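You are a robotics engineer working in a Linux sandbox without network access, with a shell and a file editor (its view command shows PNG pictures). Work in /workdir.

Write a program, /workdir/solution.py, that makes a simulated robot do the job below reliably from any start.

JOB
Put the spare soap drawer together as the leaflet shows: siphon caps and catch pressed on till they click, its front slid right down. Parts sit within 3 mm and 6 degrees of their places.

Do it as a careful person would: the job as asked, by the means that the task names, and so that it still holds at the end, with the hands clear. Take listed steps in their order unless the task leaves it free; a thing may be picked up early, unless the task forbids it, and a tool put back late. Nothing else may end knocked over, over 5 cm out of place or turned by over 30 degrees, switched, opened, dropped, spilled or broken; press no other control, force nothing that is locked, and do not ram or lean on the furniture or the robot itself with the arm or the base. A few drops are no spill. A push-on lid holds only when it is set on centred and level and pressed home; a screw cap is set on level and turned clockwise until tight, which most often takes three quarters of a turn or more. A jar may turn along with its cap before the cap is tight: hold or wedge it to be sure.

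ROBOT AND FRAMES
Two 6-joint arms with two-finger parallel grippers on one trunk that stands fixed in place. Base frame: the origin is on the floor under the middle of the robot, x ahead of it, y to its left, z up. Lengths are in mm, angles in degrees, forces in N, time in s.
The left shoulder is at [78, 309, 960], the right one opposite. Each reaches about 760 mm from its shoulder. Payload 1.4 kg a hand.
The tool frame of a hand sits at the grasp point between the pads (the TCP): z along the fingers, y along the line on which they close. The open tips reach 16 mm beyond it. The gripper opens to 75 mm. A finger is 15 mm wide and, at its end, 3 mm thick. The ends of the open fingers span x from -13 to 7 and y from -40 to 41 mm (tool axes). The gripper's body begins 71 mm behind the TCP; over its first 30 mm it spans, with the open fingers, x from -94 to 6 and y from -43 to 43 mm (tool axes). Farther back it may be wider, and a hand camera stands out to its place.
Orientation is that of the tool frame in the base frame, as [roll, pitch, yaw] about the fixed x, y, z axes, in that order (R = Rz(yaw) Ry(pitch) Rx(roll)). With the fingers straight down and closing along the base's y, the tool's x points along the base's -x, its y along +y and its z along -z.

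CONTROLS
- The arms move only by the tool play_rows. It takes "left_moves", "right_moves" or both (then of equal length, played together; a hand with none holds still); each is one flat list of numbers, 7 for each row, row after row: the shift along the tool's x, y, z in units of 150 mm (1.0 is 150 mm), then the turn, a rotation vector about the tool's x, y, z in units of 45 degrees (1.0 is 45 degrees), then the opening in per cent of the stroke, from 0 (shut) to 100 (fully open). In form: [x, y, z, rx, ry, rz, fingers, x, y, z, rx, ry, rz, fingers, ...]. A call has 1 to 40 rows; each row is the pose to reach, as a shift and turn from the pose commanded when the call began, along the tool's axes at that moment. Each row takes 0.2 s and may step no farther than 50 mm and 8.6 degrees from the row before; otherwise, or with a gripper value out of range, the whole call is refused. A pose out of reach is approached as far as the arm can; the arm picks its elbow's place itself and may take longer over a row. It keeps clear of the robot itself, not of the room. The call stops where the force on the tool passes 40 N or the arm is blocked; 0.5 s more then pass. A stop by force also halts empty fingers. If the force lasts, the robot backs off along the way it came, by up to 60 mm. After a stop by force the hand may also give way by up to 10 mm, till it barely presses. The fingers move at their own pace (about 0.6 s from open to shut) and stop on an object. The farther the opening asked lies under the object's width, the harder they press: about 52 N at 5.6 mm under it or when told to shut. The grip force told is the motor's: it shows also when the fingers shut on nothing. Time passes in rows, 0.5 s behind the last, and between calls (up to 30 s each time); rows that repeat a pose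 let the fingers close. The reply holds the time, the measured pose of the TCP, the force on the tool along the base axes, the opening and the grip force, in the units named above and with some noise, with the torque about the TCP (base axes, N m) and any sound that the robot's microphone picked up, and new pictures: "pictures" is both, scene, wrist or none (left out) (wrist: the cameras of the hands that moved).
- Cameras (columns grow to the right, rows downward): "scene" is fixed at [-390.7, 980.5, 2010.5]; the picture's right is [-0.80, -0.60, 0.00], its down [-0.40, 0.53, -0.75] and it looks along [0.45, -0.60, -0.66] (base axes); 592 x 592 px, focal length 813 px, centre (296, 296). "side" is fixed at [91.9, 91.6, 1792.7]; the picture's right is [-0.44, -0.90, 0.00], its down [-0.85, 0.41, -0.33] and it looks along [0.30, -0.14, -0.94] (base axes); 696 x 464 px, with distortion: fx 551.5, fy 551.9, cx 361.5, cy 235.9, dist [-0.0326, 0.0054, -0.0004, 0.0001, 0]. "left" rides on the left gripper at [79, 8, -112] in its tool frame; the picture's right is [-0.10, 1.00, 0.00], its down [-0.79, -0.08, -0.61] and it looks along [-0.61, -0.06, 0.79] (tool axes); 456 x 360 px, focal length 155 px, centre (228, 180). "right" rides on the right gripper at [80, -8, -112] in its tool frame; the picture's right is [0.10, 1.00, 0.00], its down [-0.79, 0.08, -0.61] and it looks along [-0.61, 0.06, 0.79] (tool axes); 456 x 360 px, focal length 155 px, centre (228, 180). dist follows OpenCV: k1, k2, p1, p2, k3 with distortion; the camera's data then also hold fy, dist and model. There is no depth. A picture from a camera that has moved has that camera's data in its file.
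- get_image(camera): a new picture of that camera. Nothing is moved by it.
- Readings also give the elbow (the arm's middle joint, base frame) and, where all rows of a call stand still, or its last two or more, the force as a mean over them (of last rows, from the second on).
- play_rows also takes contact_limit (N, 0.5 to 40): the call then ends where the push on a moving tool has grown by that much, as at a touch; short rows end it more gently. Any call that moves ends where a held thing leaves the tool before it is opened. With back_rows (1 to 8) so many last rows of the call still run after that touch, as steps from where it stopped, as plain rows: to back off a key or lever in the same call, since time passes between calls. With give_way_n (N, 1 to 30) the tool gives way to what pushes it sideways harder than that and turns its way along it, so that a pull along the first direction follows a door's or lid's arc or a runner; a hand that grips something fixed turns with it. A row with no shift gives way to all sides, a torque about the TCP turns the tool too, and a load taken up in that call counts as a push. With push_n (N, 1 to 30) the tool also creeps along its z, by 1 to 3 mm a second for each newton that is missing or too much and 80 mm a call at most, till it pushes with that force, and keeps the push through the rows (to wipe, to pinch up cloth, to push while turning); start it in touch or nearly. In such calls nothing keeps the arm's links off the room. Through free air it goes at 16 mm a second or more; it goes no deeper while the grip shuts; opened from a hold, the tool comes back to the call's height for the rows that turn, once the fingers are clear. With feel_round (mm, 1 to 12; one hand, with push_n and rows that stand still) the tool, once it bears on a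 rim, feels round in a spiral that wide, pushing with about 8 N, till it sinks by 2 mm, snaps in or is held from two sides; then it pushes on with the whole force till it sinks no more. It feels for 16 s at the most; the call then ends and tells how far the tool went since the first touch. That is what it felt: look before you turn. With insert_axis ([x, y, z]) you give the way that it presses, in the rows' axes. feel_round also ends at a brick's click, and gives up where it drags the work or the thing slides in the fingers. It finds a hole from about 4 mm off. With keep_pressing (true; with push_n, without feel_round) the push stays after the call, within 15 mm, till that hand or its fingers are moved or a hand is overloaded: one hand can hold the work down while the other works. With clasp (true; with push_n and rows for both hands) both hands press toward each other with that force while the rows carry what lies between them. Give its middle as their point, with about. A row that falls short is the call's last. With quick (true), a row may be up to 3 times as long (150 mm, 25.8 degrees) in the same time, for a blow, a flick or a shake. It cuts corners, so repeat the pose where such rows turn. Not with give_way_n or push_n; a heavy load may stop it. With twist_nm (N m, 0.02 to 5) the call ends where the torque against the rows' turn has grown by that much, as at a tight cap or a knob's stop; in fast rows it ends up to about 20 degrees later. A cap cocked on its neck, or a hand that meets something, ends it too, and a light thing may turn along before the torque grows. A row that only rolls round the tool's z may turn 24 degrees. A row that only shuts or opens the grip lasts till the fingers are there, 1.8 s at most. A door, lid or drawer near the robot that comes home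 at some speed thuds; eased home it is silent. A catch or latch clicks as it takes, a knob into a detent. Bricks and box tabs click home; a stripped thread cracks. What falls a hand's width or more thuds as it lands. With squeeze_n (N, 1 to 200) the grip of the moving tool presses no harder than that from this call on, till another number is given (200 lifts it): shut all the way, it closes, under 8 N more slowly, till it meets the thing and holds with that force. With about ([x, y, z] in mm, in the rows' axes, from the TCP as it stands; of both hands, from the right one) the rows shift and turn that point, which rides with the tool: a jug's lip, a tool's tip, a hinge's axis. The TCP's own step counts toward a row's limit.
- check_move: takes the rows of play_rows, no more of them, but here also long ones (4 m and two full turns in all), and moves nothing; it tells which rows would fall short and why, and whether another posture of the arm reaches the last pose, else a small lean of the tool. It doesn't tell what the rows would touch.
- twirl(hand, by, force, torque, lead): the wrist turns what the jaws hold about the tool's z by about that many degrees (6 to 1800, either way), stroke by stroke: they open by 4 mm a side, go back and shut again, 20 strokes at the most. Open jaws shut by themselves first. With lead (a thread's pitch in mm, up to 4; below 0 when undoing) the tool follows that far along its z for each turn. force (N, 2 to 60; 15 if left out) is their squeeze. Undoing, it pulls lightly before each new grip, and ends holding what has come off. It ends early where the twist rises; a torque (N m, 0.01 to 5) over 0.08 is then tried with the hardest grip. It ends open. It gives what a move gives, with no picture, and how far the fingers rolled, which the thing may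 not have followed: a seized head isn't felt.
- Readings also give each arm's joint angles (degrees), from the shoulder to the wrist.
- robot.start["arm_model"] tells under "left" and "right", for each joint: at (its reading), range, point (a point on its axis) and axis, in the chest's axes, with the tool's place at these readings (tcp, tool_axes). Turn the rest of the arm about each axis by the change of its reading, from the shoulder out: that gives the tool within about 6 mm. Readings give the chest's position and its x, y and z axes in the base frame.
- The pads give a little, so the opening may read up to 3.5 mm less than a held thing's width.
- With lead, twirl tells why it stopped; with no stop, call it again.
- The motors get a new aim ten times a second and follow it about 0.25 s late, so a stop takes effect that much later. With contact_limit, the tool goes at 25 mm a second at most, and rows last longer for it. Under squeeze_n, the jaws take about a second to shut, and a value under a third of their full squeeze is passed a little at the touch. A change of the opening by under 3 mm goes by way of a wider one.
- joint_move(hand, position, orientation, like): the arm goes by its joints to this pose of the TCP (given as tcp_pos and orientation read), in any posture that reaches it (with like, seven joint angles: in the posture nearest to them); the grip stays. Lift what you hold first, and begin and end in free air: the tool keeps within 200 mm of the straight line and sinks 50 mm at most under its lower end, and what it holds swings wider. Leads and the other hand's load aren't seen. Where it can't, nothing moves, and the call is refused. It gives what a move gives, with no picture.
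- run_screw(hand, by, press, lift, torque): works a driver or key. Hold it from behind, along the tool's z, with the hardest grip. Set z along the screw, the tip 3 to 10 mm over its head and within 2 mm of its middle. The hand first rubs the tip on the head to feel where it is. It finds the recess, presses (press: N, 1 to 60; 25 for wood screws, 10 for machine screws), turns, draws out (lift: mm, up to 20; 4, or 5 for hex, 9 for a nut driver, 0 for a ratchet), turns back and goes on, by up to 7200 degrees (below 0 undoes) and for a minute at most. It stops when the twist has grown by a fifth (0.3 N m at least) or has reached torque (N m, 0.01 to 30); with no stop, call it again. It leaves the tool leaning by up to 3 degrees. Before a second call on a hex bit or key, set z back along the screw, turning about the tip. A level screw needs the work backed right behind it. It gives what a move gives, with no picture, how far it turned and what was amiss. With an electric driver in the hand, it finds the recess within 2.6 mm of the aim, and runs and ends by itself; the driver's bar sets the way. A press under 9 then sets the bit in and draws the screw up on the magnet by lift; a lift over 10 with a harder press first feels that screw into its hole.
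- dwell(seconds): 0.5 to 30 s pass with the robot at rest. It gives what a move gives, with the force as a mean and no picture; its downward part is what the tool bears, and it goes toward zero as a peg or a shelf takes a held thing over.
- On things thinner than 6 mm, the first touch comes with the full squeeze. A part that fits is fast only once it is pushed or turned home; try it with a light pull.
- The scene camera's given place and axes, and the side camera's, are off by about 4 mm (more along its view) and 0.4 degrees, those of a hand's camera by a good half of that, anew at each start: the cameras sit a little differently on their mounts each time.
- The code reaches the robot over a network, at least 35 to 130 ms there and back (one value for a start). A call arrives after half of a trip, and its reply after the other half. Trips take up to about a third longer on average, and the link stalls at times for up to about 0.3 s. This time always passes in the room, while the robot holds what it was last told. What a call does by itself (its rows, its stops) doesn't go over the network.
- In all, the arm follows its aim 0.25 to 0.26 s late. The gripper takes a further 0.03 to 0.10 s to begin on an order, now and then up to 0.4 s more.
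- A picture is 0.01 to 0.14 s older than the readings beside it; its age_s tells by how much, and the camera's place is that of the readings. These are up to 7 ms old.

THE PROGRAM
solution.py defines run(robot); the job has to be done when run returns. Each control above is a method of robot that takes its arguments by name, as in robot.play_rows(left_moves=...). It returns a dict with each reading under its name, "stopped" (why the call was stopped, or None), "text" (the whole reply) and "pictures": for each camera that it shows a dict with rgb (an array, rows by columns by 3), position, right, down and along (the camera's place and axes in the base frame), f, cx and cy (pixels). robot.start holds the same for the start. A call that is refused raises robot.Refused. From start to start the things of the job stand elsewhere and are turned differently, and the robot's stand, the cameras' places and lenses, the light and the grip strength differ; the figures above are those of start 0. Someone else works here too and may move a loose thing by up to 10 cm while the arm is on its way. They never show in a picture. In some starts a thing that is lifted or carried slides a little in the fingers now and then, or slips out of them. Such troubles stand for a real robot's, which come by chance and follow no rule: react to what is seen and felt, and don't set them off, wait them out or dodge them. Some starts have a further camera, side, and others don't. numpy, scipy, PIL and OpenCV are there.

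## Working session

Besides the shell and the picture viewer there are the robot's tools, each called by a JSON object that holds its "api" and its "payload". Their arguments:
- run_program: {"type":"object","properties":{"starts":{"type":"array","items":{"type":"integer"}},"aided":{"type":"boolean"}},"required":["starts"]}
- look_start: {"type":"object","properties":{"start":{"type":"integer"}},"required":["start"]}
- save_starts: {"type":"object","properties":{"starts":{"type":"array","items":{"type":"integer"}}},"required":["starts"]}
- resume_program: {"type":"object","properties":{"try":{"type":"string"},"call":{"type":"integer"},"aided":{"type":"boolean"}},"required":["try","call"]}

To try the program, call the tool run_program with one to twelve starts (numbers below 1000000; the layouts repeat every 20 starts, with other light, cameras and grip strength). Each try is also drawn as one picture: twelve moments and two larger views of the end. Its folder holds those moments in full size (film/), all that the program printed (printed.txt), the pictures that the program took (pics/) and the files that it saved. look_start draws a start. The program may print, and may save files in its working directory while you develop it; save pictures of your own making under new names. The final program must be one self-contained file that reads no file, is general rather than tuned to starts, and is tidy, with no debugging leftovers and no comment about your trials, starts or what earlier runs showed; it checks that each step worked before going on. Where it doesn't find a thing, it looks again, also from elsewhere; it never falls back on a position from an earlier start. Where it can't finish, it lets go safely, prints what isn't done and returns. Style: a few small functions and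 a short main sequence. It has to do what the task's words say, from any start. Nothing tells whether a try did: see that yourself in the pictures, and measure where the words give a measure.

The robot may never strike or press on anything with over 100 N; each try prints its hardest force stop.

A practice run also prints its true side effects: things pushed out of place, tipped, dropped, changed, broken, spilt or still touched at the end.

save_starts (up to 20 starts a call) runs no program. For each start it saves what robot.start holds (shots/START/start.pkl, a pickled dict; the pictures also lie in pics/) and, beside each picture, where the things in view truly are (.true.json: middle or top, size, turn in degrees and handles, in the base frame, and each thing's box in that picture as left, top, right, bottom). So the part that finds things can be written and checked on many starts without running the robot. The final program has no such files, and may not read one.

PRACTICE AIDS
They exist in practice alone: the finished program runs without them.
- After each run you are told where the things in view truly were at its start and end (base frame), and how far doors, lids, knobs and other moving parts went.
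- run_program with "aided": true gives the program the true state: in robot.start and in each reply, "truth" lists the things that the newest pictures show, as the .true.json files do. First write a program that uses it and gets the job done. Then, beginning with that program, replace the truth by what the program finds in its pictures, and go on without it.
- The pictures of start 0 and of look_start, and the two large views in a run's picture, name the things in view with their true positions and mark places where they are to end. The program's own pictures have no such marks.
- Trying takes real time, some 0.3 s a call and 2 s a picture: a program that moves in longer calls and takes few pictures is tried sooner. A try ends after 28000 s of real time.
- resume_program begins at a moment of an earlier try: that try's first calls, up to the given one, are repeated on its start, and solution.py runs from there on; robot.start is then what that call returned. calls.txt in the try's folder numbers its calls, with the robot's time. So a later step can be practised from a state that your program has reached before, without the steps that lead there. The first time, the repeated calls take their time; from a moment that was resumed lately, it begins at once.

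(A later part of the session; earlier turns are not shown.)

```bash
cd /workdir/dev; python lg.py 27 '*' | cut -c1-300
```

```text
== start 3002 t 1002 cpu 132
 <3 board 0.73> F11green:0.76t3 F12blue :0.74 F14catch:0.89 F15front:0.91 F24cover:0.97t12
#27 green r4: s80:33.6 s97:33.2 s118:33.1 s139:33.1 s160:33.1 s182:34.1 s221:0.2*
#232 blue  r3: s305:0.5*
#315 cover r5: s391:-0.1
#401 comb l3: s474:0.6
#484 flap l4: s559:-1.0
#569 catch r4: U596[-1.8 0.8 -3.1] s628:-2.4*
#638 front r5 STOP:
#684 front r5: s763:0.1
== start 3003 t 925 cpu 148
 <3 board 0.78> F11green:0.78 F12blue :0.79 F14catch:0.92 F15front:0.83 F24cover:0.93
#27 green l4: s102:-0.8*
#112 blue  r4: s189:0.4*
#200 cover l9 STOP:
#249 cover l3: s326:8.9 s361:-1.4
#372 comb l3: s438:-0.3
#447 flap l3: s525:-1.1
#535 catch l4: s599:-1.4*
#608 front r5: s684:1.4
== start 3007 t 1345 cpu 175
 <3 board 0.80> F11green:0.78t4 F12blue :0.74 F14catch:0.92 F15front:0.83 F24cover:0.96t11
#27 green l5: s109:0.7*
#119 blue  r4: s190:0.3*
#201 cover l4 STOP:
#256 cover l4: s331:9.2 s370:-0.8
#381 comb l3: s451:-0.4
#460 flap l3: s536:-0.5
#546 catch l7: U568[-0.9 1.8 -4.2] TROUBLE569 the hand is caught on something F593catch:0.93
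#596 catch l10: U619[-0.7 0.7 -3.0] s658:6.8 s681:7.0 s701:-1.6*
#710 front r5: s792:8.8 s832:6.4 s878:6.6 s920:6.9 G928[2.5 6.5 0.9] s942:56.4 s961:54.8 s981:55.6 s1022:0.8
== start 3008 t 829 cpu 138
 <3 board 0.74> L4[0.7 0.7][3.8 0.4 8.8]!2 F11green:0.73 F12blue :0.35 F13cover:0.69 F14catch:0.72t2 F15front:0.74 F33blue :0.64
#36 green r4: s114:-0.9*
#125 blue  r3: s203:-0.4*
#214 cover r8: s294:-0.0
#304 comb l3: s380:1.0
#389 flap l4: s464:-0.2
#475 catch r6: r491:0.00 g522[-2.3 0.6 0.1] s539:2.3*
#550 front r5: s622:0.4
== start 3009 t 886 cpu 119
 <2 board 0.84> F10green:0.74 F11blue :0.82 F13catch:0.80 F14front:0.78 F23cover:0.97t7
#26 green r4: s101:-0.2*
#112 blue  r3: s187:0.5*
#198 cover l7: s270:7.3 s303:6.0 s339:-1.2
#350 comb l3: s425:0.1
#435 flap l4: s508:1.0
#518 catch r8: s575:-1.2*
#586 front r5: s668:0.5
== start 3016 t 924 cpu 147
 <3 board 0.78> F11green:0.72 F12blue :0.72 F14catch:0.80 F15front:0.72 F24cover:0.98t20
#27 green r4: s105:-0.3*
#116 blue  r3: s194:0.7*
#205 cover l13 STOP:
#255 cover l4: s332:9.6 s367:0.5
#378 comb l3: s452:0.2
#461 flap l3: s535:0.3
#545 catch l6: r572:0.54 s595:-0.3*
#604 front r5: r619:0.42 s678:-0.2
== start 3017 t 774 cpu 118
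 <3 board 0.80> F11green:0.64 F12blue :0.82 F14catch:0.87 F15front:0.82 F24cover:0.98t8
#27 green r5: s100:0.7*
#111 blue  r4: s188:-0.2*
#199 cover l5: s269:-0.1
#279 comb l3: s353:3.0
#362 flap l3: s445:0.4
#456 catch l7: s516:-0.2*
#525 front r5: s594:0.7
== start 3018 t 829 cpu 117
 <3 board 0.87> F11green:0.75 F12blue :0.79 F14catch:0.87 F15front:0.87 F24cover:0.97t13
#27 green r3: s99:0.2*
#110 blue  r3: s182:-0.8*
#192 cover l12: s273:-1.1
#284 comb l4: s362:0.8
#372 flap r4: s451:-0.3
#460 catch r8: s522:-0.9*
#532 front r5: r545:0.00 s617:0.9
== start 3020 t 1213 cpu 183
 <2 board 0.81> F10green:0.75 F11blue :0.79 F13catch:0.69 F14front:0.86 F23cover:0.98t7
#26 green r5: s104:-0.5*
#115 blue  r4: s197:-1.9*
#208 cover l4 STOP:
#267 cover r4: s342:-1.1
#353 comb l4: s439:-0.6
#450 flap l11: s545:-0.3
#555 catch r4 STOP:
#608 catch l7: s669:-1.1* TROUBLE672 out of reach
#683 front r5 STOP:
#731 front r5: s790:52.1 s810:53.0 s829:52.9 s878:-1.8
== start 3021 t 984 cpu 170
 <2 board 0.83> F10green:0.76 F11blue :0.82 F13catch:0.90 F14front:0.80 F23cover:0.95t11
#26 green r4: s99:-0.0*
#110 blue  r4: s181:-0.7*
#191 cover r8 STOP:
#244 cover r4: s319:-0.6
#329 comb l3: s407:5.9
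#417 flap l4: s502:-0.1
#513 catch r7: s571:-1.0*
#582 front r5: (left the611) TROUBLE612 stopped in row 1 (right hand): the held thing left the tool; the commanded pose is now the F625front:0.83
#628 front r8: s681:53.9 s718:-0.0
== start 3030 t 907 cpu 156
 <2 board 0.81> F10green:0.75 F11blue :0.82 F13catch:0.86 F14front:0.84 F23cover:0.96t8
#26 green r4: s95:-0.7*
#106 blue  r4: s183:-0.3*
#193 cover l3 STOP:
#245 cover r6: s313:0.1
#322 comb l4: s401:-0.7
#412 flap r11: s489:-0.5
#498 catch r6: s555:0.0*
#565 front r5: s653:1.3
== start 3033 t 1042 cpu 174
 <2 board 0.79> F10green:0.81 F11blue :0.82 F13catch:0.87 F14front:0.83 F23cover:0.96t5
#26 green r4: s108:-1.0*
#119 blue  r4: s193:-0.7*
#204 cover l4 STOP: L207[0.9 0.3][-6.2 5.8 -2.7]!6 L231[0.7 0.3][-4.5 -1.3 0.6]!6
#250 cover r7: s322:-0.3
#332 comb l4: s417:-0.3
#428 flap l8: s510:-0.3
#521 catch r5 STOP:
#574 catch l6: r609:0.47 s640:-0.6* r645:0.50
#650 front r5: s725:0.8
```

```bash
cd /workdir && ls && wc -l src/*.py && cat src/g_steps.py
```

```text
__pycache__
dev
pics
runs
shots
solution.py
src
src_015
src_017
src_019
src_old
start0
v
  127 src/a_geometry.py
  146 src/b_models.py
  174 src/c_vision.py
  198 src/c_zfind.py
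   35 src/d_chain.py
  196 src/e_arm.py
  121 src/f_plan.py
  275 src/g_steps.py
 1272 total


# ---------------------------------------------------------------- steps

STATIONS = [((10, 210, 15, 10), (-30, 260, 0, -8), (0, 310, -35, 10)),
            ((30, 90, -25, 10), (-30, 60, -10, -8), (-50, 190, 10, 10)),
            ((30, 300, 30, 10), (-30, 370, 10, -8), (20, 400, -20, 10))]
OFFSETS = [(0, 0), (0, 0), (1.4, 0), (-1.4, 0), (0, 1.4), (0, -1.4), (2.8, 0), (-2.8, 0)]   # along the view, across it


def watching(x, y, z, yaw, tilt=10):
    """A tool pose with the fingers down, tilted a little ahead, and the camera looking that way."""
    return pose((x, y, z), (0, 0, yaw)) @ pose(turn=(0, 180 - tilt, 0))


def travel(arm, tool):
    """Goes over a tool pose at carrying height, unless the arm is over it already."""
    points = hand_points(75)[0]
    if arm.held:
        points = np.r_[points, apply(arm.grip, arm.held.corners)]
    if norm(np.delete(change(arm.T, tool), 2)) > 12:
        up, over = (aloft(arm.scene, T, points) for T in (arm.T, tool))
        if up[2, 3] > arm.T[2, 3] + 10:
            arm.go(up, 15)
        goal = raised(over, max(0, tool[2, 3] - over[2, 3]))
        for T in arm.locate(np.linspace(arm.joints, arm.reach(goal), 9)[1:-1]):   # wide swings of the wrist would sag
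            higher = aloft(arm.scene, T, points)
            if higher[2, 3] > T[2, 3] + 12:
                arm.go(higher)
        arm.go(goal)


def park(arm):
    goal = watching(260, 430 * arm.sign, 960, 25 * arm.sign)
    if norm(change(arm.T, goal)[:3]) > 60:
        with suppress(Trouble):
            if arm.scene.board.T is not None:
                travel(arm, goal)
        arm.go(goal, 35)


def find_board(arm):
    """Finds the board with the drawer on it. It lies level and square before the robot."""
    scene, whole = arm.scene, Body(board_solids() + drawer_solids())
    places = np.array(list(itertools.product(np.linspace(330, 490, 4), np.linspace(-130, 70, 5), [730])))
    seen = []
    for x, y, yaw in ((350, -120, 10), (320, -30, 15), (340, -220, 20), (360, -70, -10), (400, -100, 0), (280, -120, 0)):
        arm.go(watching(x, y, 930, yaw))
        view = arm.view()
        view.scene = view.scene + [whole]
        lever = nudge_of(pose(view.T[:3, 3]), places.mean(0))
        share = best_fit([view], whole, pose(rng.normal(places, (10, 10, 0))), lever @ doubt(22, 22, 8, 3, 3, 3) @ lever.T, 4)
        middle = arm.T[:3, 3] - (inv(whole.T) @ arm.T)[:3, 3]
        debug("note", arm, what=f"board {share:.2f}")  #DEV
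        if share > 0.65 or share > 0.48 and any(norm(middle - earlier) < 15 for earlier in seen):
            scene.board.T = scene.drawer.T = scene.surroundings.T = pose(middle)
            for part in scene.parts:
                part.T = None if part.holder is None else scene.board.T @ part.holder
            return arm.look()
        seen.append(middle)
    raise Trouble("the work board was not found")


def survey(arms, parts):
    """Looks for those of the parts whose place is unknown, from ever new sides."""
    for stations, arm in itertools.product(STATIONS, arms):
        missing, board, views = [part for part in parts if part.T is None], arm.scene.board.T, []
        if not missing:
            return
        arm.opening = 75
        for x, y, yaw, tilt in stations:
            arm.go(board @ watching(x, y * arm.sign, 165, yaw * arm.sign, tilt))
            views.append(arm.look())
            views[-1].scene = views[-1].scene + [arm.scene.surroundings]
        for part in missing:
            find(views, part, arm.scene, bool(part.failed) or stations is not STATIONS[0])
        park(arm)


def confirm(arm, part):
    """Looks whether the part still is where it was."""
    view, before = arm.look(), part.T
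    lever = nudge_of(pose(view.T[:3, 3]), before[:3, 3])
    spread = part.doubt + lever @ view.doubt @ lever.T
    share = best_fit([view], part, [before], spread)
    if share < 0.6 and part.doubt is not FIXED:
        share = best_fit([view], part, [part.T, before, before], spread + LOOSE)
    debug("refit", None, view, part=part, shares=[share])  #DEV
    if share < (0.3 if part.doubt is FIXED else 0.42) or norm(change(before, part.T)[:3]) > 15:
        raise Trouble("it is not where it was")


def sharpen(arm, part):
    """Improves the part's pose from close by, if enough of it can be seen."""
    view, before = arm.view(), part.T
    share = best_fit([view], part, [before], part.doubt / 9 + doubt(0.8, 0.8, 0.8, 0.2, 0.2, 0.2), 1)
    debug("look", arm, view, shares=[1, 1], miss=np.zeros(6), slack=0)  #DEV
    debug("refit", None, view, part=part, shares=[share], moved=change(before, part.T))  #DEV
    if share < 0.55:
        part.T = before


def check_grip(arm):
    """Looks how the held part sits in the fingers: much as it was gripped, or else slid down and turned."""
    view, part, results = arm.look(), arm.held, []
    for slide, spreads, handicap in ((0, (2, 0.5, 0.7, 0.3, 0.5, 0.3), 0), (6, (1.2, 0.5, 1.5, 0.5, 6, 0.5), 0.1)):
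        part.T = start = raised(arm.T @ arm.gripped, -slide)
        lever = nudge_of(upright(arm.T), start[:3, 3])
        spread = lever @ doubt(*spreads) @ lever.T + doubt(0, 0, 0, 0, 0, 4 * part.clicks)   # round parts can spin
        share = fit([view], [part], {part: spread}, 1).shares[0]
        step = change(start, part.T)
        results.append((share - handicap - 0.01 * step @ inv(spread) @ step, inv(arm.T) @ part.T))
        shares = [share] if not slide else shares + [share]  #DEV
    arm.grip = max(results, key=lambda result: result[0])[1]
    debug("grip", arm, slip=change(arm.gripped, arm.grip), wide=change(arm.gripped, results[1][1]), shares=shares, slid=arm.grip is results[1][1])  #DEV
    if arm.grip is results[1][1]:
        arm.gripped = arm.grip
    arm.update()
    debug("refit", None, view, part=part, shares=[shares[arm.grip is results[1][1]]])  #DEV


def pick(part, move):
    """Comes down on the part in the plane of the fingers, grips it and lifts it."""
    arm, tool = move.arm, inv(part.T) @ move.start
    up = (0, 0, 1) - move.start[2, 1] * move.start[:3, 1]
    clear = apply(part.T, part.corners)[:, 2].max() + 20 - move.start[2, 3]

    def path(height):
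        return pose(up * height / up[2]) @ part.T @ tool

    arm.opening = min(75, move.grasp.width + 2 * GAP)
    travel(arm, move.start)
    arm.go(path(clear + 20))
    confirm(arm, part)
    arm.go(path(clear + 2), 6)
    arm.settle(path(clear + 2), 1.2)
    if arm.lower(path, 5, stride=6) > 8:
        raise Trouble("a finger came down on something")
    sharpen(arm, part)
    arm.settle(path(4), 1)
    arm.lower(path, 0)
    arm.settle(path(0))
    if part.fallen:   # little of it stands out, so the fingers go down till they touch
        arm.lower(path, -7, 3, 2)
        arm.ease()
    off = change(np.eye(4), inv(path(0)) @ arm.T) * [1, 0, 1, 0, 1, 0]
    arm.set_opening(0)
    debug("shut", arm, off=off)  #DEV
    if not max(move.grasp.width - 4.5, 1.2) < arm.width < move.grasp.width + 1:
        raise Trouble("the fingers missed it")
    arm.held = part
    arm.grip = arm.gripped = inv(move.grasp.T @ pose(off[:3], off[3:]))
    arm.go(raised(arm.T, 30), 5)


def release(arm):
    """Lets go, draws the fingers back the way they taper, and lifts the hand."""
    arm.held = None
    arm.set_opening(arm.opening or min(75, arm.width + 1 + 2 * GAP))
    arm.go(arm.T @ pose((-7, 0, -20)), 5)
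    arm.go(raised(arm.T, 28), 8)


def set_down(arm, place):
    """Puts the held part down in that pose."""
    def path(height):
        return raised(place @ inv(arm.grip), height)

    travel(arm, path(0))
    arm.go(path(30), 15)
    check_grip(arm)
    arm.lower(path, -4, 3)
    arm.ease()
    part = arm.held
    release(arm)
    part.T = place


def insert(arm, seat):
    """Slides the held part down into its seat. Where it catches on the way, it is tried a little aside."""
    part, scene = arm.held, arm.scene
    place, aside = inv(scene.drawer.T) @ seat, (0, 0)

    def path(height):
        tool = scene.drawer.T @ place @ inv(arm.grip)
        return pose(upright(tool)[:3, :3] @ (*aside, height)) @ tool

    travel(arm, path(0))
    arm.go(path(part.stroke + 28), 15)
    check_grip(arm)
    arm.lower(path, part.stroke + 5)
    for aside in OFFSETS:
        arm.settle(path(part.stroke + 5), 0.8)
        check_grip(arm)
        arm.settle(path(part.stroke + 4), 0.3)
        scene.jostled = 1.5
        if arm.lower(path, -6, 5, 3) < part.stroke / 3 + 2:
            arm.lower(path, -10, part.push, 3)
        arm.ease()
        height = arm.T[2, 3] - path(0)[2, 3]
        debug("stop", arm, left=height, gap=change(path(0), arm.T), click=part.seated)  #DEV
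        if part.seated if part.clicks else height < part.leeway:
            return release(arm)
        arm.go(raised(arm.T, max(5, part.stroke + 8 - height)), 3)
    raise Trouble("it does not go in")


def check_seat(arm, part):
    """Looks whether the part has stayed in its seat."""
    view, scene = arm.look(), arm.scene
    share = best_fit([view], part, [scene.drawer.T @ part.seat], doubt(1, 1, 1, 1, 1, 1))
    debug("refit", None, view, part=part, shares=[share])  #DEV
    debug("seated", arm, off=change(scene.drawer.T @ part.seat, part.T))  #DEV
    part.seated, scene.jostled = part.seated or share > 0.45, 0.5
    if not part.seated:
        raise Trouble("it is not seen in its place")


def recover(arm, origin):
    """Frees the hand after a mishap. A loose part that it still holds goes back to where it came from."""
    for place in (origin, origin, None):
        with suppress(Trouble):
            arm.ease()
            loose = arm.held and arm.width > 1 and not arm.held.seated
            return set_down(arm, place) if loose and place is not None else release(arm)


def assemble(arms, part):
    """Brings one part into its seat, by way of a stop where it needs a new grasp."""
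    for _ in range(9):
        arms[0].scene.follow_drawer()
        for arm in arms:
            park(arm)
        survey(arms, [part])
        if part.seated:
            return
        if part.T is None:
            raise Trouble(f"the {part.name} was not found")
        move, last = plan(arms, part)
        debug("plan", move.arm, name=part.name, last=last, cost=move.cost)  #DEV
        origin, end = (tool @ inv(move.grasp.T) for tool in (move.start, move.end))
        try:
            pick(part, move)
            if last:
                insert(move.arm, end)
                check_seat(move.arm, part)
            else:
                set_down(move.arm, end)
                part.doubt = STANDING
        except Trouble as trouble:
            debug("trouble", move.arm, why=str(trouble))  #DEV
            recover(move.arm, origin)
            part.failed.append(move.start)
            part.T = None
            arms = sorted(arms, key=lambda arm: arm is not move.arm)
    raise Trouble(f"the {part.name} would not go into its place")


def run(robot):
    robot = Spy(robot)  #DEV
    scene = Scene()
    arms = [Arm(robot, side, scene) for side in ("right", "left")]
    try:
        park(arms[1])
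        find_board(arms[0])
        survey(arms, scene.parts)
        for part in scene.parts:
            assemble(arms, part)
    except Trouble as trouble:
        print(f"Stopped: {trouble}. Not fitted:", ", ".join(part.name for part in scene.parts if not part.seated))
    except Exception: print(traceback.format_exc())  #DEV
    finally: dump()  #DEV
    for arm in arms:
        with suppress(Trouble):
            park(arm)
```

```bash
cd /workdir && cat src/a_geometry.py src/b_models.py src/c_vision.py
```

```text
"""Puts the spare soap drawer together.

The hand cameras match solid models of the work to their pictures. That tells where the parts are,
how a part sits in the fingers, and how far each arm truly is from where its motors read it.
Lengths are in mm, angles in degrees, poses are 4 x 4 matrices in the base frame.
"""
import functools
import itertools
from collections import namedtuple
from contextlib import suppress

import cv2
import numpy as np
from scipy.linalg import block_diag
from scipy.ndimage import gaussian_filter1d
from scipy.spatial import ConvexHull
from scipy.spatial.distance import cdist
from scipy.spatial.transform import Rotation

inv, norm = np.linalg.inv, np.linalg.norm
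rng = np.random.default_rng(0)


# ---------------------------------------------------------------- geometry

def pose(position=(0, 0, 0), turn=(0, 0, 0)):
    """Pose from a position and a rotation vector, or a stack of poses from stacks of them."""
    position, turn = np.broadcast_arrays(position, turn)
    T = np.zeros(turn.shape[:-1] + (4, 4))
    T[..., :3, :3] = Rotation.from_rotvec(np.array(turn, float), degrees=True).as_matrix()
    T[..., :3, 3], T[..., 3, 3] = position, 1
    return T


def turn_of(T):
    return Rotation.from_matrix(T[..., :3, :3]).as_rotvec(degrees=True)


def apply(T, points):
    return np.asarray(points, float) @ T[:3, :3].T + T[:3, 3]


def raised(T, height):
    return pose((0, 0, height)) @ T


def upright(T):
    """T with z straight up and its y still pointing the same way on the level."""
    return pose(T[:3, 3], (0, 0, np.degrees(np.arctan2(-T[0, 1], T[1, 1]))))


def nudged(T, step):
    """T shifted by step[:3] and turned about its own origin by step[3:], in outer axes."""
    return pose(T[:3, 3] + step[:3], step[3:]) @ pose(-T[:3, 3]) @ T


def change(T0, T1):
    """The step that nudges T0 into T1."""
    return np.concatenate([(T1 - T0)[..., :3, 3], turn_of(T1 @ inv(T0))], -1)


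def nudge_of(T, point):
    """Matrix that turns a small move of T in its own axes into a nudge of a point that rides with it."""
    M = block_diag(T[:3, :3], T[:3, :3])
    M[:3, 3:] = np.radians(np.cross(T[:3, :3].T, point - T[:3, 3]).T)
    return M


def doubt(*spreads):
    """Covariance from standard deviations."""
    return np.diag(np.square(spreads, dtype=float))


class Solid:
    """Convex piece of a model. The sides of a rounded one count as one face; upward faces look brighter by lit."""

    def __init__(self, corners, colour, rounded=False, lit=0):
        self.corners, self.colour, self.lit = np.array(corners, float), np.array(colour), lit
        hull = ConvexHull(self.corners)
        self.planes, face = np.unique(hull.equations.round(4) + 0.0, axis=0, return_inverse=True)
        self.faces = np.array([hash((rounded and abs(p[2]) < 0.9) or tuple(p)) ^ hash(colour) for p in self.planes])
        self.faces[rounded & (abs(self.planes[:, 2]) < 0.9)] ^= hash(tuple(self.corners.flat))
        self.edges = np.array([[*np.delete(hull.simplices[i], k), face[i], face[j]]
                               for i, others in enumerate(hull.neighbors)
                               for k, j in enumerate(others) if face[i] < face[j]])


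def box(xs, ys, zs, colour, lit=0):
    return Solid(list(itertools.product(xs, ys, zs)), colour, lit=lit)


def rod(x, y, radius, zs, colour, bevel=0):
    rings = (radius, zs[0]), (radius, zs[1] - bevel), (radius - bevel, zs[1])
    return Solid([(x + r * np.cos(a), y + r * np.sin(a), z) for a in np.arange(16) * np.pi / 8 for r, z in rings],
                 colour, True)


def slab(half_x, half_y, radius, zs, colour):
    """Flat piece with round corners."""
    return Solid([(i * (half_x - radius * (1 - np.cos(a))), j * (half_y - radius * (1 - np.sin(a))), z)
                  for i in (-1, 1) for j in (-1, 1) for a in np.linspace(0, np.pi / 2, 5) for z in zs], colour, True)


class Body:
    """Solids that move as one, with their pose T (None while it is unknown)."""

    def __init__(self, solids, T=None):
        self.solids, self.T = solids, T
        self.corners = np.concatenate([solid.corners for solid in solids])
        self.planes = np.concatenate([solid.planes for solid in solids])
        self.first_planes = np.cumsum([0] + [len(solid.planes) for solid in solids[:-1]])

    def clearance(self, points):
        """How far each point is from the body at least; below 0 inside."""
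        planes = self.planes @ inv(self.T)
        return np.maximum.reduceat(planes[:, :3] @ points.T + planes[:, 3:], self.first_planes).min(0)

    def apart(self, T0, T1):
        """How far two poses of the body differ at its worst corner. A turn that looks the same counts as none."""
        return cdist(apply(T0, self.corners), apply(T1, self.corners)).min(0).max()


def wire(solids, spacing):
    """Points along the edges of solids."""
    ends = np.concatenate([solid.corners[solid.edges[:, :2]] for solid in solids])
    points = np.concatenate([np.linspace(a, b, int(norm(b - a) / spacing) + 2) for a, b in ends])
    return np.unique(points.round(1), axis=0)

# ---------------------------------------------------------------- models

WOOD, WHITE, SLATE, BLACK = (180, 160, 126), (165, 165, 157), (85, 90, 92), (40, 40, 40)
GREEN, BLUE, ORANGE, SILVER = (60, 115, 73), (52, 95, 138), (220, 150, 104), (135, 143, 147)
GREYS = [SLATE, SILVER, BLACK]
PALETTE = [WOOD, GREEN, BLUE, ORANGE] + GREYS


def board_solids():
    """The work board with its holders. Its origin is the middle of its top."""
    holders = [box((20.4, 79.6), (y + s * 1.85, y + s * 10), (-1, 18), SLATE) for y in (200, 275) for s in (-1, 1)]
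    return [slab(110, 320, 15, (-7.4, 0), SLATE)] + holders


def surrounding_solids():
    """The bench, the room that the leaflet may take and the low stands of caps and catch, in the board's frame."""
    stands = [rod(x, y, radius, (-1, 9), SLATE) for x, y, radius in ((5, -200, 15.5), (70, -200, 15.5), (-70, -194.5, 4))]
    return [box((-200, 600), (-520, 520), (-50, -10), WOOD), box((178, 400), (-300, 300), (-10, 280), WHITE)] + stands


def level_at(x, y):
    """The height of the board or the bench at a place, all in the board's frame."""
    return np.where((abs(x) < 110) & (abs(y) < 320), 0, -10)


def drawer_solids():
    """The bare drawer, its front toward -y."""
    wide, long, high = (-64.7, 64.7), (-120, 139.7), (2.7, 55.9)
    walls = [((-64.7, -62.25), long), ((62.25, 64.7), long), ((8.7, 11.35), long), (wide, (-120, -117.5)),
             (wide, (137.2, 139.7)), ((10, 64.7), (8.6, 11.25)), ((-74, 74), (-123.1, -120.3))]
    solids = [box(xs, ys, high, WHITE, 30) for xs, ys in walls] + [box(wide, long, (2.7, 5.3), WHITE)]
    solids += [rod(36.8, 123.9, 9.15, (4, 55.6), WHITE), rod(36.8, 123.9, 3.55, (55, 64.5), WHITE)]
    for y, colour in ((60, GREEN), (-25, BLUE)):
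        solids += [rod(36.7, y, 5, (4, 41.2), WHITE), rod(36.7, y, 2.45, (40, 41.25), BLACK),
                   rod(36.7, y, 11.1, (4, 7.9), colour)]
    for y, s, xs in itertools.product((-20, 100), (-1, 1), ((-63, -57), (3.5, 10))):
        funnel = [(x, y + s * a, z) for x in xs for a, z in ((2.25, 47.6), (5.5, 47.6), (3.9, 54.4), (5.2, 54.4))]
        solids += [box(xs, (y + s * 2.25, y + s * 5.5), (4, 47.6), WHITE), Solid(funnel, WHITE, lit=30)]
    return solids + [box((-38, -15), (y - 2.4, y + 2.4), (4, 5.4), SLATE) for y in (-74.8, -65.2)]


def finger_solids(width, mirror):
    """The fingers at an opening, in the tool frame."""
    solids = []
    for s in (-1, 1):
        knee_back, base_back = (11.05, 22) if s == mirror else (9.95, 22.4)
        tip = [(-5.4, 0.16, 16), (5.7, 0.16, 16), (5.7, 2.7, 16), (-5.4, 2.7, 16)]
        knee = [(-21.2, 0.1, -3.3), (0.55, 0.1, -3.3), (0.55, knee_back, -3.3), (-21.2, 2.1, -3.3)]
        base = [(-70, 5.1, -52), (8, 2.75, -52), (8, base_back, -52), (-70, 7.1, -52)]
        solids += [Solid([(x, s * (width / 2 + y), z) for x, y, z in end + knee], BLACK) for end in (tip, base)]
    for solid in solids:
        solid.faces[:] = 1
    return solids


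def palm_solids(width):
    """The gripper's body and the fingers' carriages, generously."""
    carriages = [box((-94, 10), (s * (width / 2 + 2), s * 72), (-71, -48), BLACK) for s in (-1, 1)]
    return [box((-94, 10), (-72, 72), (-200, -66), BLACK)] + carriages


PLINTH = [box((-200, 166), (-433, 433), (805, 866), BLACK)]   # the robot's own, in the base frame


@functools.cache
def hand_points(width):
    """Points on the hand and its camera in the tool frame, and the room that each one needs."""
    fingers = wire(finger_solids(width, 1), 4)
    camera = Solid([(x, y, z) for x, z in ((8, -115), (8, -150), (76, -143), (110, -117), (96, -99)) for y in (-26, 26)], BLACK)
    body = wire([box((-94, 8), (-50, 50), (-180, -71), BLACK), camera,
                 box((-75, 8), (-width / 2 - 23, width / 2 + 23), (-71, -52), BLACK)], 10)
    points = np.r_[fingers, body]
    return points, np.interp(-points[:, 2], (-16, 60), (1.8, 6))


def cap_solids(colour):
    return [rod(0, 0, 9.65, (0.5, 37), colour), rod(0, 0, 7.9, (36, 37.05), BLACK), rod(0, 0, 5.9, (36, 69.2), colour, 2)]


def catch_solids():
    return [rod(0, 0, 9.15, (0, 18), ORANGE, 0.9), box((0, 31.5), (-7.9, 7.9), (13.3, 16.7), ORANGE)]


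def plate_solids(colour):
    return [box((-34.4, 34.4), (-1.5, 1.5), (0, 53.7), colour), box((-15.9, 15.9), (-1.5, 1.5), (50, 74.3), colour)]


def cover_solids():
    holes = [rod(x, y, 6.7, (4, 4.85), SLATE) for x, y in ((-29.3, 0), (46, 12), (46, -12))]
    return [box((-61.8, 61.8), (-24.55, 24.55), (3, 4.8), BLUE), box((-7.3, 21.6), (-2.45, 2.45), (4, 27.8), BLUE)] + holes


def front_solids():
    panel = Solid([(x, y, z) for a, b in ((0, 3), (0.9, 0.9), (3, 0)) for x in (a - 3.7, 12 - a)
                   for y in (a - 81.4, 81.4 - a) for z in (b, 78.8 - b)], SLATE, lit=75)
    panel.faces[:] = abs(panel.planes[:, 1]) > 0.9
    panel.faces += 7
    rails = [box((-11.4, -3), (s * 67.8, s * 80.6), (0, 60.4), SLATE, 75) for s in (-1, 1)]
    crossbar = box((-11.4, -3), (-80.6, 80.6), (55.6, 60.4), SLATE, 75)
    return [panel, *rails, crossbar, box((10, 12.05), (-45, 45), (15.5, 36.9), SLATE, 40)]


Grasp = namedtuple("Grasp", "T width cost")
LOOSE, STANDING, FIXED = doubt(4, 4, 3, 3, 3, 3), doubt(3, 3, 0.3, 0.3, 0.3, 4), doubt(1, 0.3, 0.3, 0.3, 0.3, 0.3)


class Part(Body):
    """A loose part, its origin in the middle of its foot.

    seat: its place in the drawer's frame; stroke: from how far above that it slides in;
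    grips: (point, direction in which the fingers close, width, cost); twins: in how many turns it looks the same;
    push: the force that sends it home; leeway: how far over its seat it has passed all that it could catch on,
    or None if a click tells that; holder: its slot in the board's frame."""

    def __init__(self, name, solids, colour, seat, stroke, grips, twins=1, push=10, leeway=None, holder=None):
        super().__init__(solids)
        self.name, self.colour, self.seat, self.stroke = name, colour, seat, stroke
        self.push, self.leeway, self.clicks, self.holder = push, leeway, leeway is None, holder
        self.doubt, self.seated, self.failed = FIXED, False, []
        self.twins = pose(turn=np.outer(np.arange(twins) * 360 / twins, (0, 0, 1)))
        self.grasps = [Grasp(pose(point, (0, 0, yaw - 90 + flip)) @ pose(turn=(0, pitch, 0)) @ pose((4.2 - 0.3 * z, 0, -z)),
                             width, cost + z / 5)
                       for point, yaw, width, cost in grips for flip in (0, 180)[:1 + (twins % 2)]
                       for pitch in range(0, 360, 8) for z in (4, 8, 12)]

    @property
    def fallen(self):
        return self.T[2, 2] < 0.9


def make_parts():
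    """The parts in the order of the leaflet."""
    stem, tab, forward = [((0, 0, 58), 90, 11.5, 0)], [((0, 0, 67), 90, 3, 0)], (0, 0, -90)
    rails = [((-13.2, y, 36), 90, 12.8, 8) for y in (-74.2, 74.2)]   # to stand up a front that has fallen over
    return [
        Part("green cap", cap_solids(GREEN), GREEN, pose((36.7, 60, 7)), 35, stem, 24, push=22),
        Part("blue cap", cap_solids(BLUE), BLUE, pose((36.7, -25, 7)), 35, stem, 24, push=22),
        Part("cover", cover_solids(), BLUE, pose((36.75, -54.35, 46), forward), 30,
             [((7.1, 0, 20), 90, 4.9, 0), ((7.1, 0, 20), 0, 29.3, 1)], leeway=2),
        Part("comb", plate_solids(BLACK), BLACK, pose((-26.8, 100, 4.2)), 51, tab, 2, leeway=14, holder=pose((50, 275, 0))),
        Part("flap", plate_solids(SLATE), SLATE, pose((-26.8, -20, 4.2)), 51, tab, 2, leeway=14, holder=pose((50, 200, 0))),
        Part("catch", catch_solids(), ORANGE, pose((36.8, 123.9, 55.6), forward), 9,
             [((0, 0, 14.5), 90, 18.2, 0), ((11.2, 0, 14.5), 0, 40.6, 7)], push=15),
        Part("front", front_solids(), SILVER, pose((0, -128.3, 0.9), forward), 55.5,
             [((4.15, 0, 71), 0, 15.8, 0)] + rails, push=13, leeway=5)]

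# ---------------------------------------------------------------- seeing

class View:
    """One picture, with its camera's pose T and the bodies that are expected in it; riders move with it."""

    def __init__(self, picture, T, scene, riders=()):
        self.rgb, self.scene, self.riders, self._T, self.doubt = picture["rgb"], scene, riders, T, None
        self.f, self.centre = picture["f"], np.array([picture["cx"], picture["cy"]])
        self.size = np.array(self.rgb.shape[1::-1])
        self.smooth = cv2.GaussianBlur(self.rgb.astype(np.float32), (0, 0), 0.6)
        self.slopes = [cv2.Scharr(self.smooth, -1, *d, scale=1 / 32) for d in ((1, 0), (0, 1))]
        sharp, soft = (np.hypot(*[cv2.GaussianBlur(s[..., 1], (0, 0), k) for s in self.slopes]) for k in (0.1, 1))
        crest = (soft > 8) & (soft >= cv2.dilate(soft, np.ones((3, 3))))
        self.blur = np.clip(np.percentile(sharp[crest] / soft[crest], 30) ** 2 - 1, 0.3, 1.6) ** -0.5

    @property
    def T(self):
        return self._T

    @T.setter
    def T(self, T):
        for body in self.riders:
            body.T = T @ inv(self._T) @ body.T
        self._T = T

    def project(self, points):
        local = apply(inv(self.T), points)
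        return local[..., :2] / np.maximum(local[..., 2:], 1) * self.f + self.centre

    def rays(self, pixels):
        return np.c_[(pixels - self.centre) / self.f, np.ones(len(pixels))]

    def cast(self, pixels, scene):
        """Face label, inverse depth and colour of what each pixel should show."""
        rays, (u, v) = self.rays(pixels).T, pixels.T.copy()
        label, near, colour = np.zeros(len(u), int), np.zeros(len(u)), np.tile(WOOD, (len(u), 1))
        for index, body in enumerate((body for body in scene if body.T is not None), 1):
            eye = inv(body.T) @ self.T
            starts = np.cumsum([0] + [len(solid.corners) for solid in body.solids[:-1]])
            outline = self.project(apply(body.T, body.corners))
            bounds = zip(np.minimum.reduceat(outline, starts), np.maximum.reduceat(outline, starts))
            for solid, ((u0, v0), (u1, v1)) in zip(body.solids, bounds):
                inside = np.flatnonzero((u > u0) & (u < u1) & (v > v0) & (v < v1))
                planes = solid.planes @ eye
                front = planes[:, 3] > 0
                if len(inside) and front.any():
                    depth = -(planes[:, :3] / (planes[:, 3:] + 1e-9)) @ rays[:, inside]
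                    entry = depth[front].min(0)
                    hit = entry > np.maximum(depth[~front].max(0), near[inside])
                    face, inside = np.flatnonzero(front)[depth[front][:, hit].argmin(0)], inside[hit]
                    label[inside], near[inside] = solid.faces[face] ^ (64 * index), entry[hit]
                    colour[inside] = solid.colour + solid.lit * (solid.planes[face, :3] @ body.T[2, :3, None] > 0.3)
        return label, near, colour

    def edge_points(self, body, spacing, source=None):
        """Points on the visible edges of a body, with their normals in the picture."""
        ends, eye = [], inv(body.T) @ self.T[:, 3]
        for k, solid in enumerate(body.solids):
            a, b, left, right = solid.edges.T
            front = solid.planes @ eye > 0
            shown = (front[left] != front[right]) | (front[left] & (solid.faces[left] != solid.faces[right]))
            ends.append(np.stack([solid.corners[a[shown]], solid.corners[b[shown]]], 1))
            if source is not None: source.append(np.c_[np.full(shown.sum(), k), a[shown], b[shown]])  #DEV
        ends = apply(body.T, np.concatenate(ends))
        lengths = norm(np.diff(self.project(ends), axis=1)[:, 0], axis=1)
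        counts = np.clip(lengths / spacing + np.arange(len(ends)) * 0.618 % 1, 0, 150).astype(int)
        edge = np.repeat(np.arange(len(ends)), counts)
        along = (np.concatenate([np.arange(n) for n in counts]) + 0.5) / counts[edge]
        spans = ends[edge, 1] - ends[edge, 0]
        points = ends[edge, 0] + along[:, None] * spans
        pixels, depth = self.project(points), apply(inv(self.T), points)[:, 2]
        normals = (self.project(points + 1e-3 * spans) - pixels)[:, ::-1] * [1, -1]
        normals /= norm(normals, axis=1, keepdims=True) + 1e-12
        keep = np.flatnonzero((depth > 20) & ((pixels > 5) & (pixels < self.size - 5)).all(1))
        sides = np.concatenate([pixels[keep] + s * normals[keep] for s in (-0.05, 0.05)])
        label, near = (x.reshape(2, -1) for x in self.cast(sides, self.scene)[:2])
        keep = keep[(label[0] != label[1]) & (near.min(0) * (depth[keep] - 1) < 1)]
        if source is not None: source[:] = [np.concatenate(source)[edge[keep]], along[keep]]  #DEV
        return points[keep], normals[keep]

    def edge_scores(self, points, normals, shifts):
        """How well the picture, shifted along each normal, shows the run of faces expected there."""
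        n, pixels, across = len(points), self.project(points), np.arange(-3.375, 3.4, 0.25)
        label, _, colour = self.cast((pixels[:, None] + across[:, None] * normals[:, None]).reshape(-1, 2), self.scene)
        places = np.where(np.diff(label.reshape(n, -1)) != 0, across[1:] - 0.125, np.inf)
        nearest = np.arange(n)[:, None], np.abs(places).argsort(1)[:, :3]
        places, contrast = places[nearest], np.diff(colour.reshape(n, -1, 3), axis=1)[nearest]
        contrast = contrast - 0.8 * contrast.mean(2, keepdims=True)
        used = np.isfinite(places)
        places = np.where(used, places, 0)
        where = pixels[:, None, None] + (places[..., None] + shifts)[..., None] * normals[:, None, None] - 0.5
        where = where.reshape(n, -1, 2).astype(np.float32)
        slope = sum(cv2.remap(s, where, None, cv2.INTER_CUBIC) * normals[:, k, None, None]
                    for k, s in enumerate(self.slopes)).reshape(n, 3, -1, 3)
        agrees = used[..., None] & ((slope * contrast[:, :, None]).sum(3) >= 0)
        slope = (slope * agrees[..., None]).reshape(n, 3, -1)
        overlap = np.exp(-0.5 * ((places[:, None] - places[..., None]) / self.blur) ** 2)
        overlap = overlap * used[:, None] * used[..., None] + 0.05 * np.eye(3)
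        energy = (slope * (inv(overlap) @ slope)).reshape(n, 3, len(shifts), 3).sum((1, 3))
        return np.sqrt(energy / 3), 1 / used.sum(1).clip(1)

    def jacobian(self, points, normals, origin):
        """Pixels that each edge moves along its normal for each mm and degree of a nudge about origin."""
        local = apply(inv(self.T), points)
        pull = np.c_[normals, -(normals * local[:, :2]).sum(1) / local[:, 2]] * self.f / local[:, 2:]
        pull = pull @ self.T[:3, :3].T
        return np.c_[pull, np.radians(np.cross(points - origin, pull))]


def best_peaks(scores, shifts, expected, width):
    """Place and strength of the likeliest peak in each row of scores."""
    middle = scores[:, 1:-1]
    peak = (middle >= scores[:, :-2]) & (middle > scores[:, 2:])
    merit = peak * middle / (middle + 8) * np.exp(-0.5 * ((shifts[1:-1] - expected[:, None]) / width) ** 2)
    row, k = np.arange(len(scores)), merit.argmax(1) + 1
    before, top, after = scores[row, k - 1], scores[row, k], scores[row, k + 1]
    fraction = np.clip(0.5 * (before - after) / np.minimum(before - 2 * top + after, -1e-6), -0.5, 0.5)
    return shifts[k] + fraction * (shifts[1] - shifts[0]), top * (merit.max(1) > 0)


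def rough_step(J, scores, share, shifts, covariance):
    """Draws ever narrower clouds of steps and gives the one that puts most edges on edges."""
    merit = (scores ** 2 / (scores ** 2 + 100) * share[:, None]).astype(np.float32)
    root, rows = np.linalg.cholesky(covariance), np.arange(len(J)) * len(shifts)
    best = rng.normal(size=(60, len(root)))
    for width in np.geomspace(max(shifts[-1] / 6, 0.8), 0.5, 6):
        table = gaussian_filter1d(merit, 2 * width, axis=1, mode="constant")
        table[:, [0, -1]] = table.mean(1, keepdims=True)
        spread = np.linalg.cholesky(np.cov(best.T) + 1e-6 * np.eye(len(root)))
        draws = best[rng.integers(len(best), size=1200)] + 0.7 * rng.normal(size=(1200, len(root))) @ spread.T
        index = np.clip(2 * (draws @ (J @ root).T - shifts[0]) + 0.5, 0, len(shifts) - 1).astype(int)
        total = table.ravel()[rows + index].sum(1) - 0.3 * (draws ** 2).sum(1)
        best = draws[np.argsort(-total)[:60]]
    return root @ best[0]


Fit = namedtuple("Fit", "shares merits covariance")


def fit(views, bodies, doubts, spacing=1.5):
    """Moves the view or bodies named in doubts till the edges of the bodies lie on those in the pictures.

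    Gives for each body the share of its edges that do and by how many points that beats half, and the doubt left."""
    starts, covariance = {mover: mover.T for mover in doubts}, block_diag(*doubts.values())
    prior, narrowing = inv(covariance), 1
    for _ in range(6):
        edges = [(view, body, *view.edge_points(body, spacing)) for view in views for body in bodies]
        edges = [edge for edge in edges if len(edge[2])]
        if sum(len(points) for _, _, points, _ in edges) < 10:
            return Fit(np.zeros(len(bodies)), np.full(len(bodies), -np.inf), covariance)
        J = np.block([[view.jacobian(points, normals, mover.T[:3, 3]) * ((mover is body) - (mover is view))
                       for mover in doubts] for view, body, points, normals in edges])
        reach = np.clip(np.ceil(3 * narrowing * np.percentile(((J @ covariance) * J).sum(1), 80) ** 0.5), 3, 30)
        shifts = np.arange(-reach, reach + 0.1, 0.5)
        scores, share = map(np.concatenate, zip(*[view.edge_scores(*edge, shifts) for view, _, *edge in edges]))
        back = np.concatenate([change(mover.T, start) for mover, start in starts.items()])
        step = rough_step(J, scores, share, shifts, covariance * narrowing ** 2) if reach > 3 else 0 * back
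        for width in np.geomspace(1.5, 0.7, 5):
            found, strength = best_peaks(scores, shifts, J @ step, width)
            miss = (found - J @ step) / width
            weight = share * strength ** 2 / (strength ** 2 + 9) / (1 + (miss / 0.6) ** 2) ** 2 / width ** 2
            left = inv((J.T * weight) @ J + prior)
            step = left @ (J.T @ (weight * found) + prior @ back)
        for mover, part in zip(doubts, step.reshape(-1, 6)):
            mover.T = nudged(mover.T, part)
        moved = np.percentile(abs(J @ step), 90)
        if moved < 0.6:
            break
        narrowing *= min(0.5, moved / reach)
    owner = np.concatenate([[bodies.index(body)] * len(points) for _, body, points, _ in edges])
    matched = (abs(found - J @ step) < 0.7) & (strength > 1.5)
    hits, counts = (np.bincount(owner, weights, len(bodies)) for weights in (matched, None))
    return Fit(hits / (counts + 5), hits - counts / 2, left)
```

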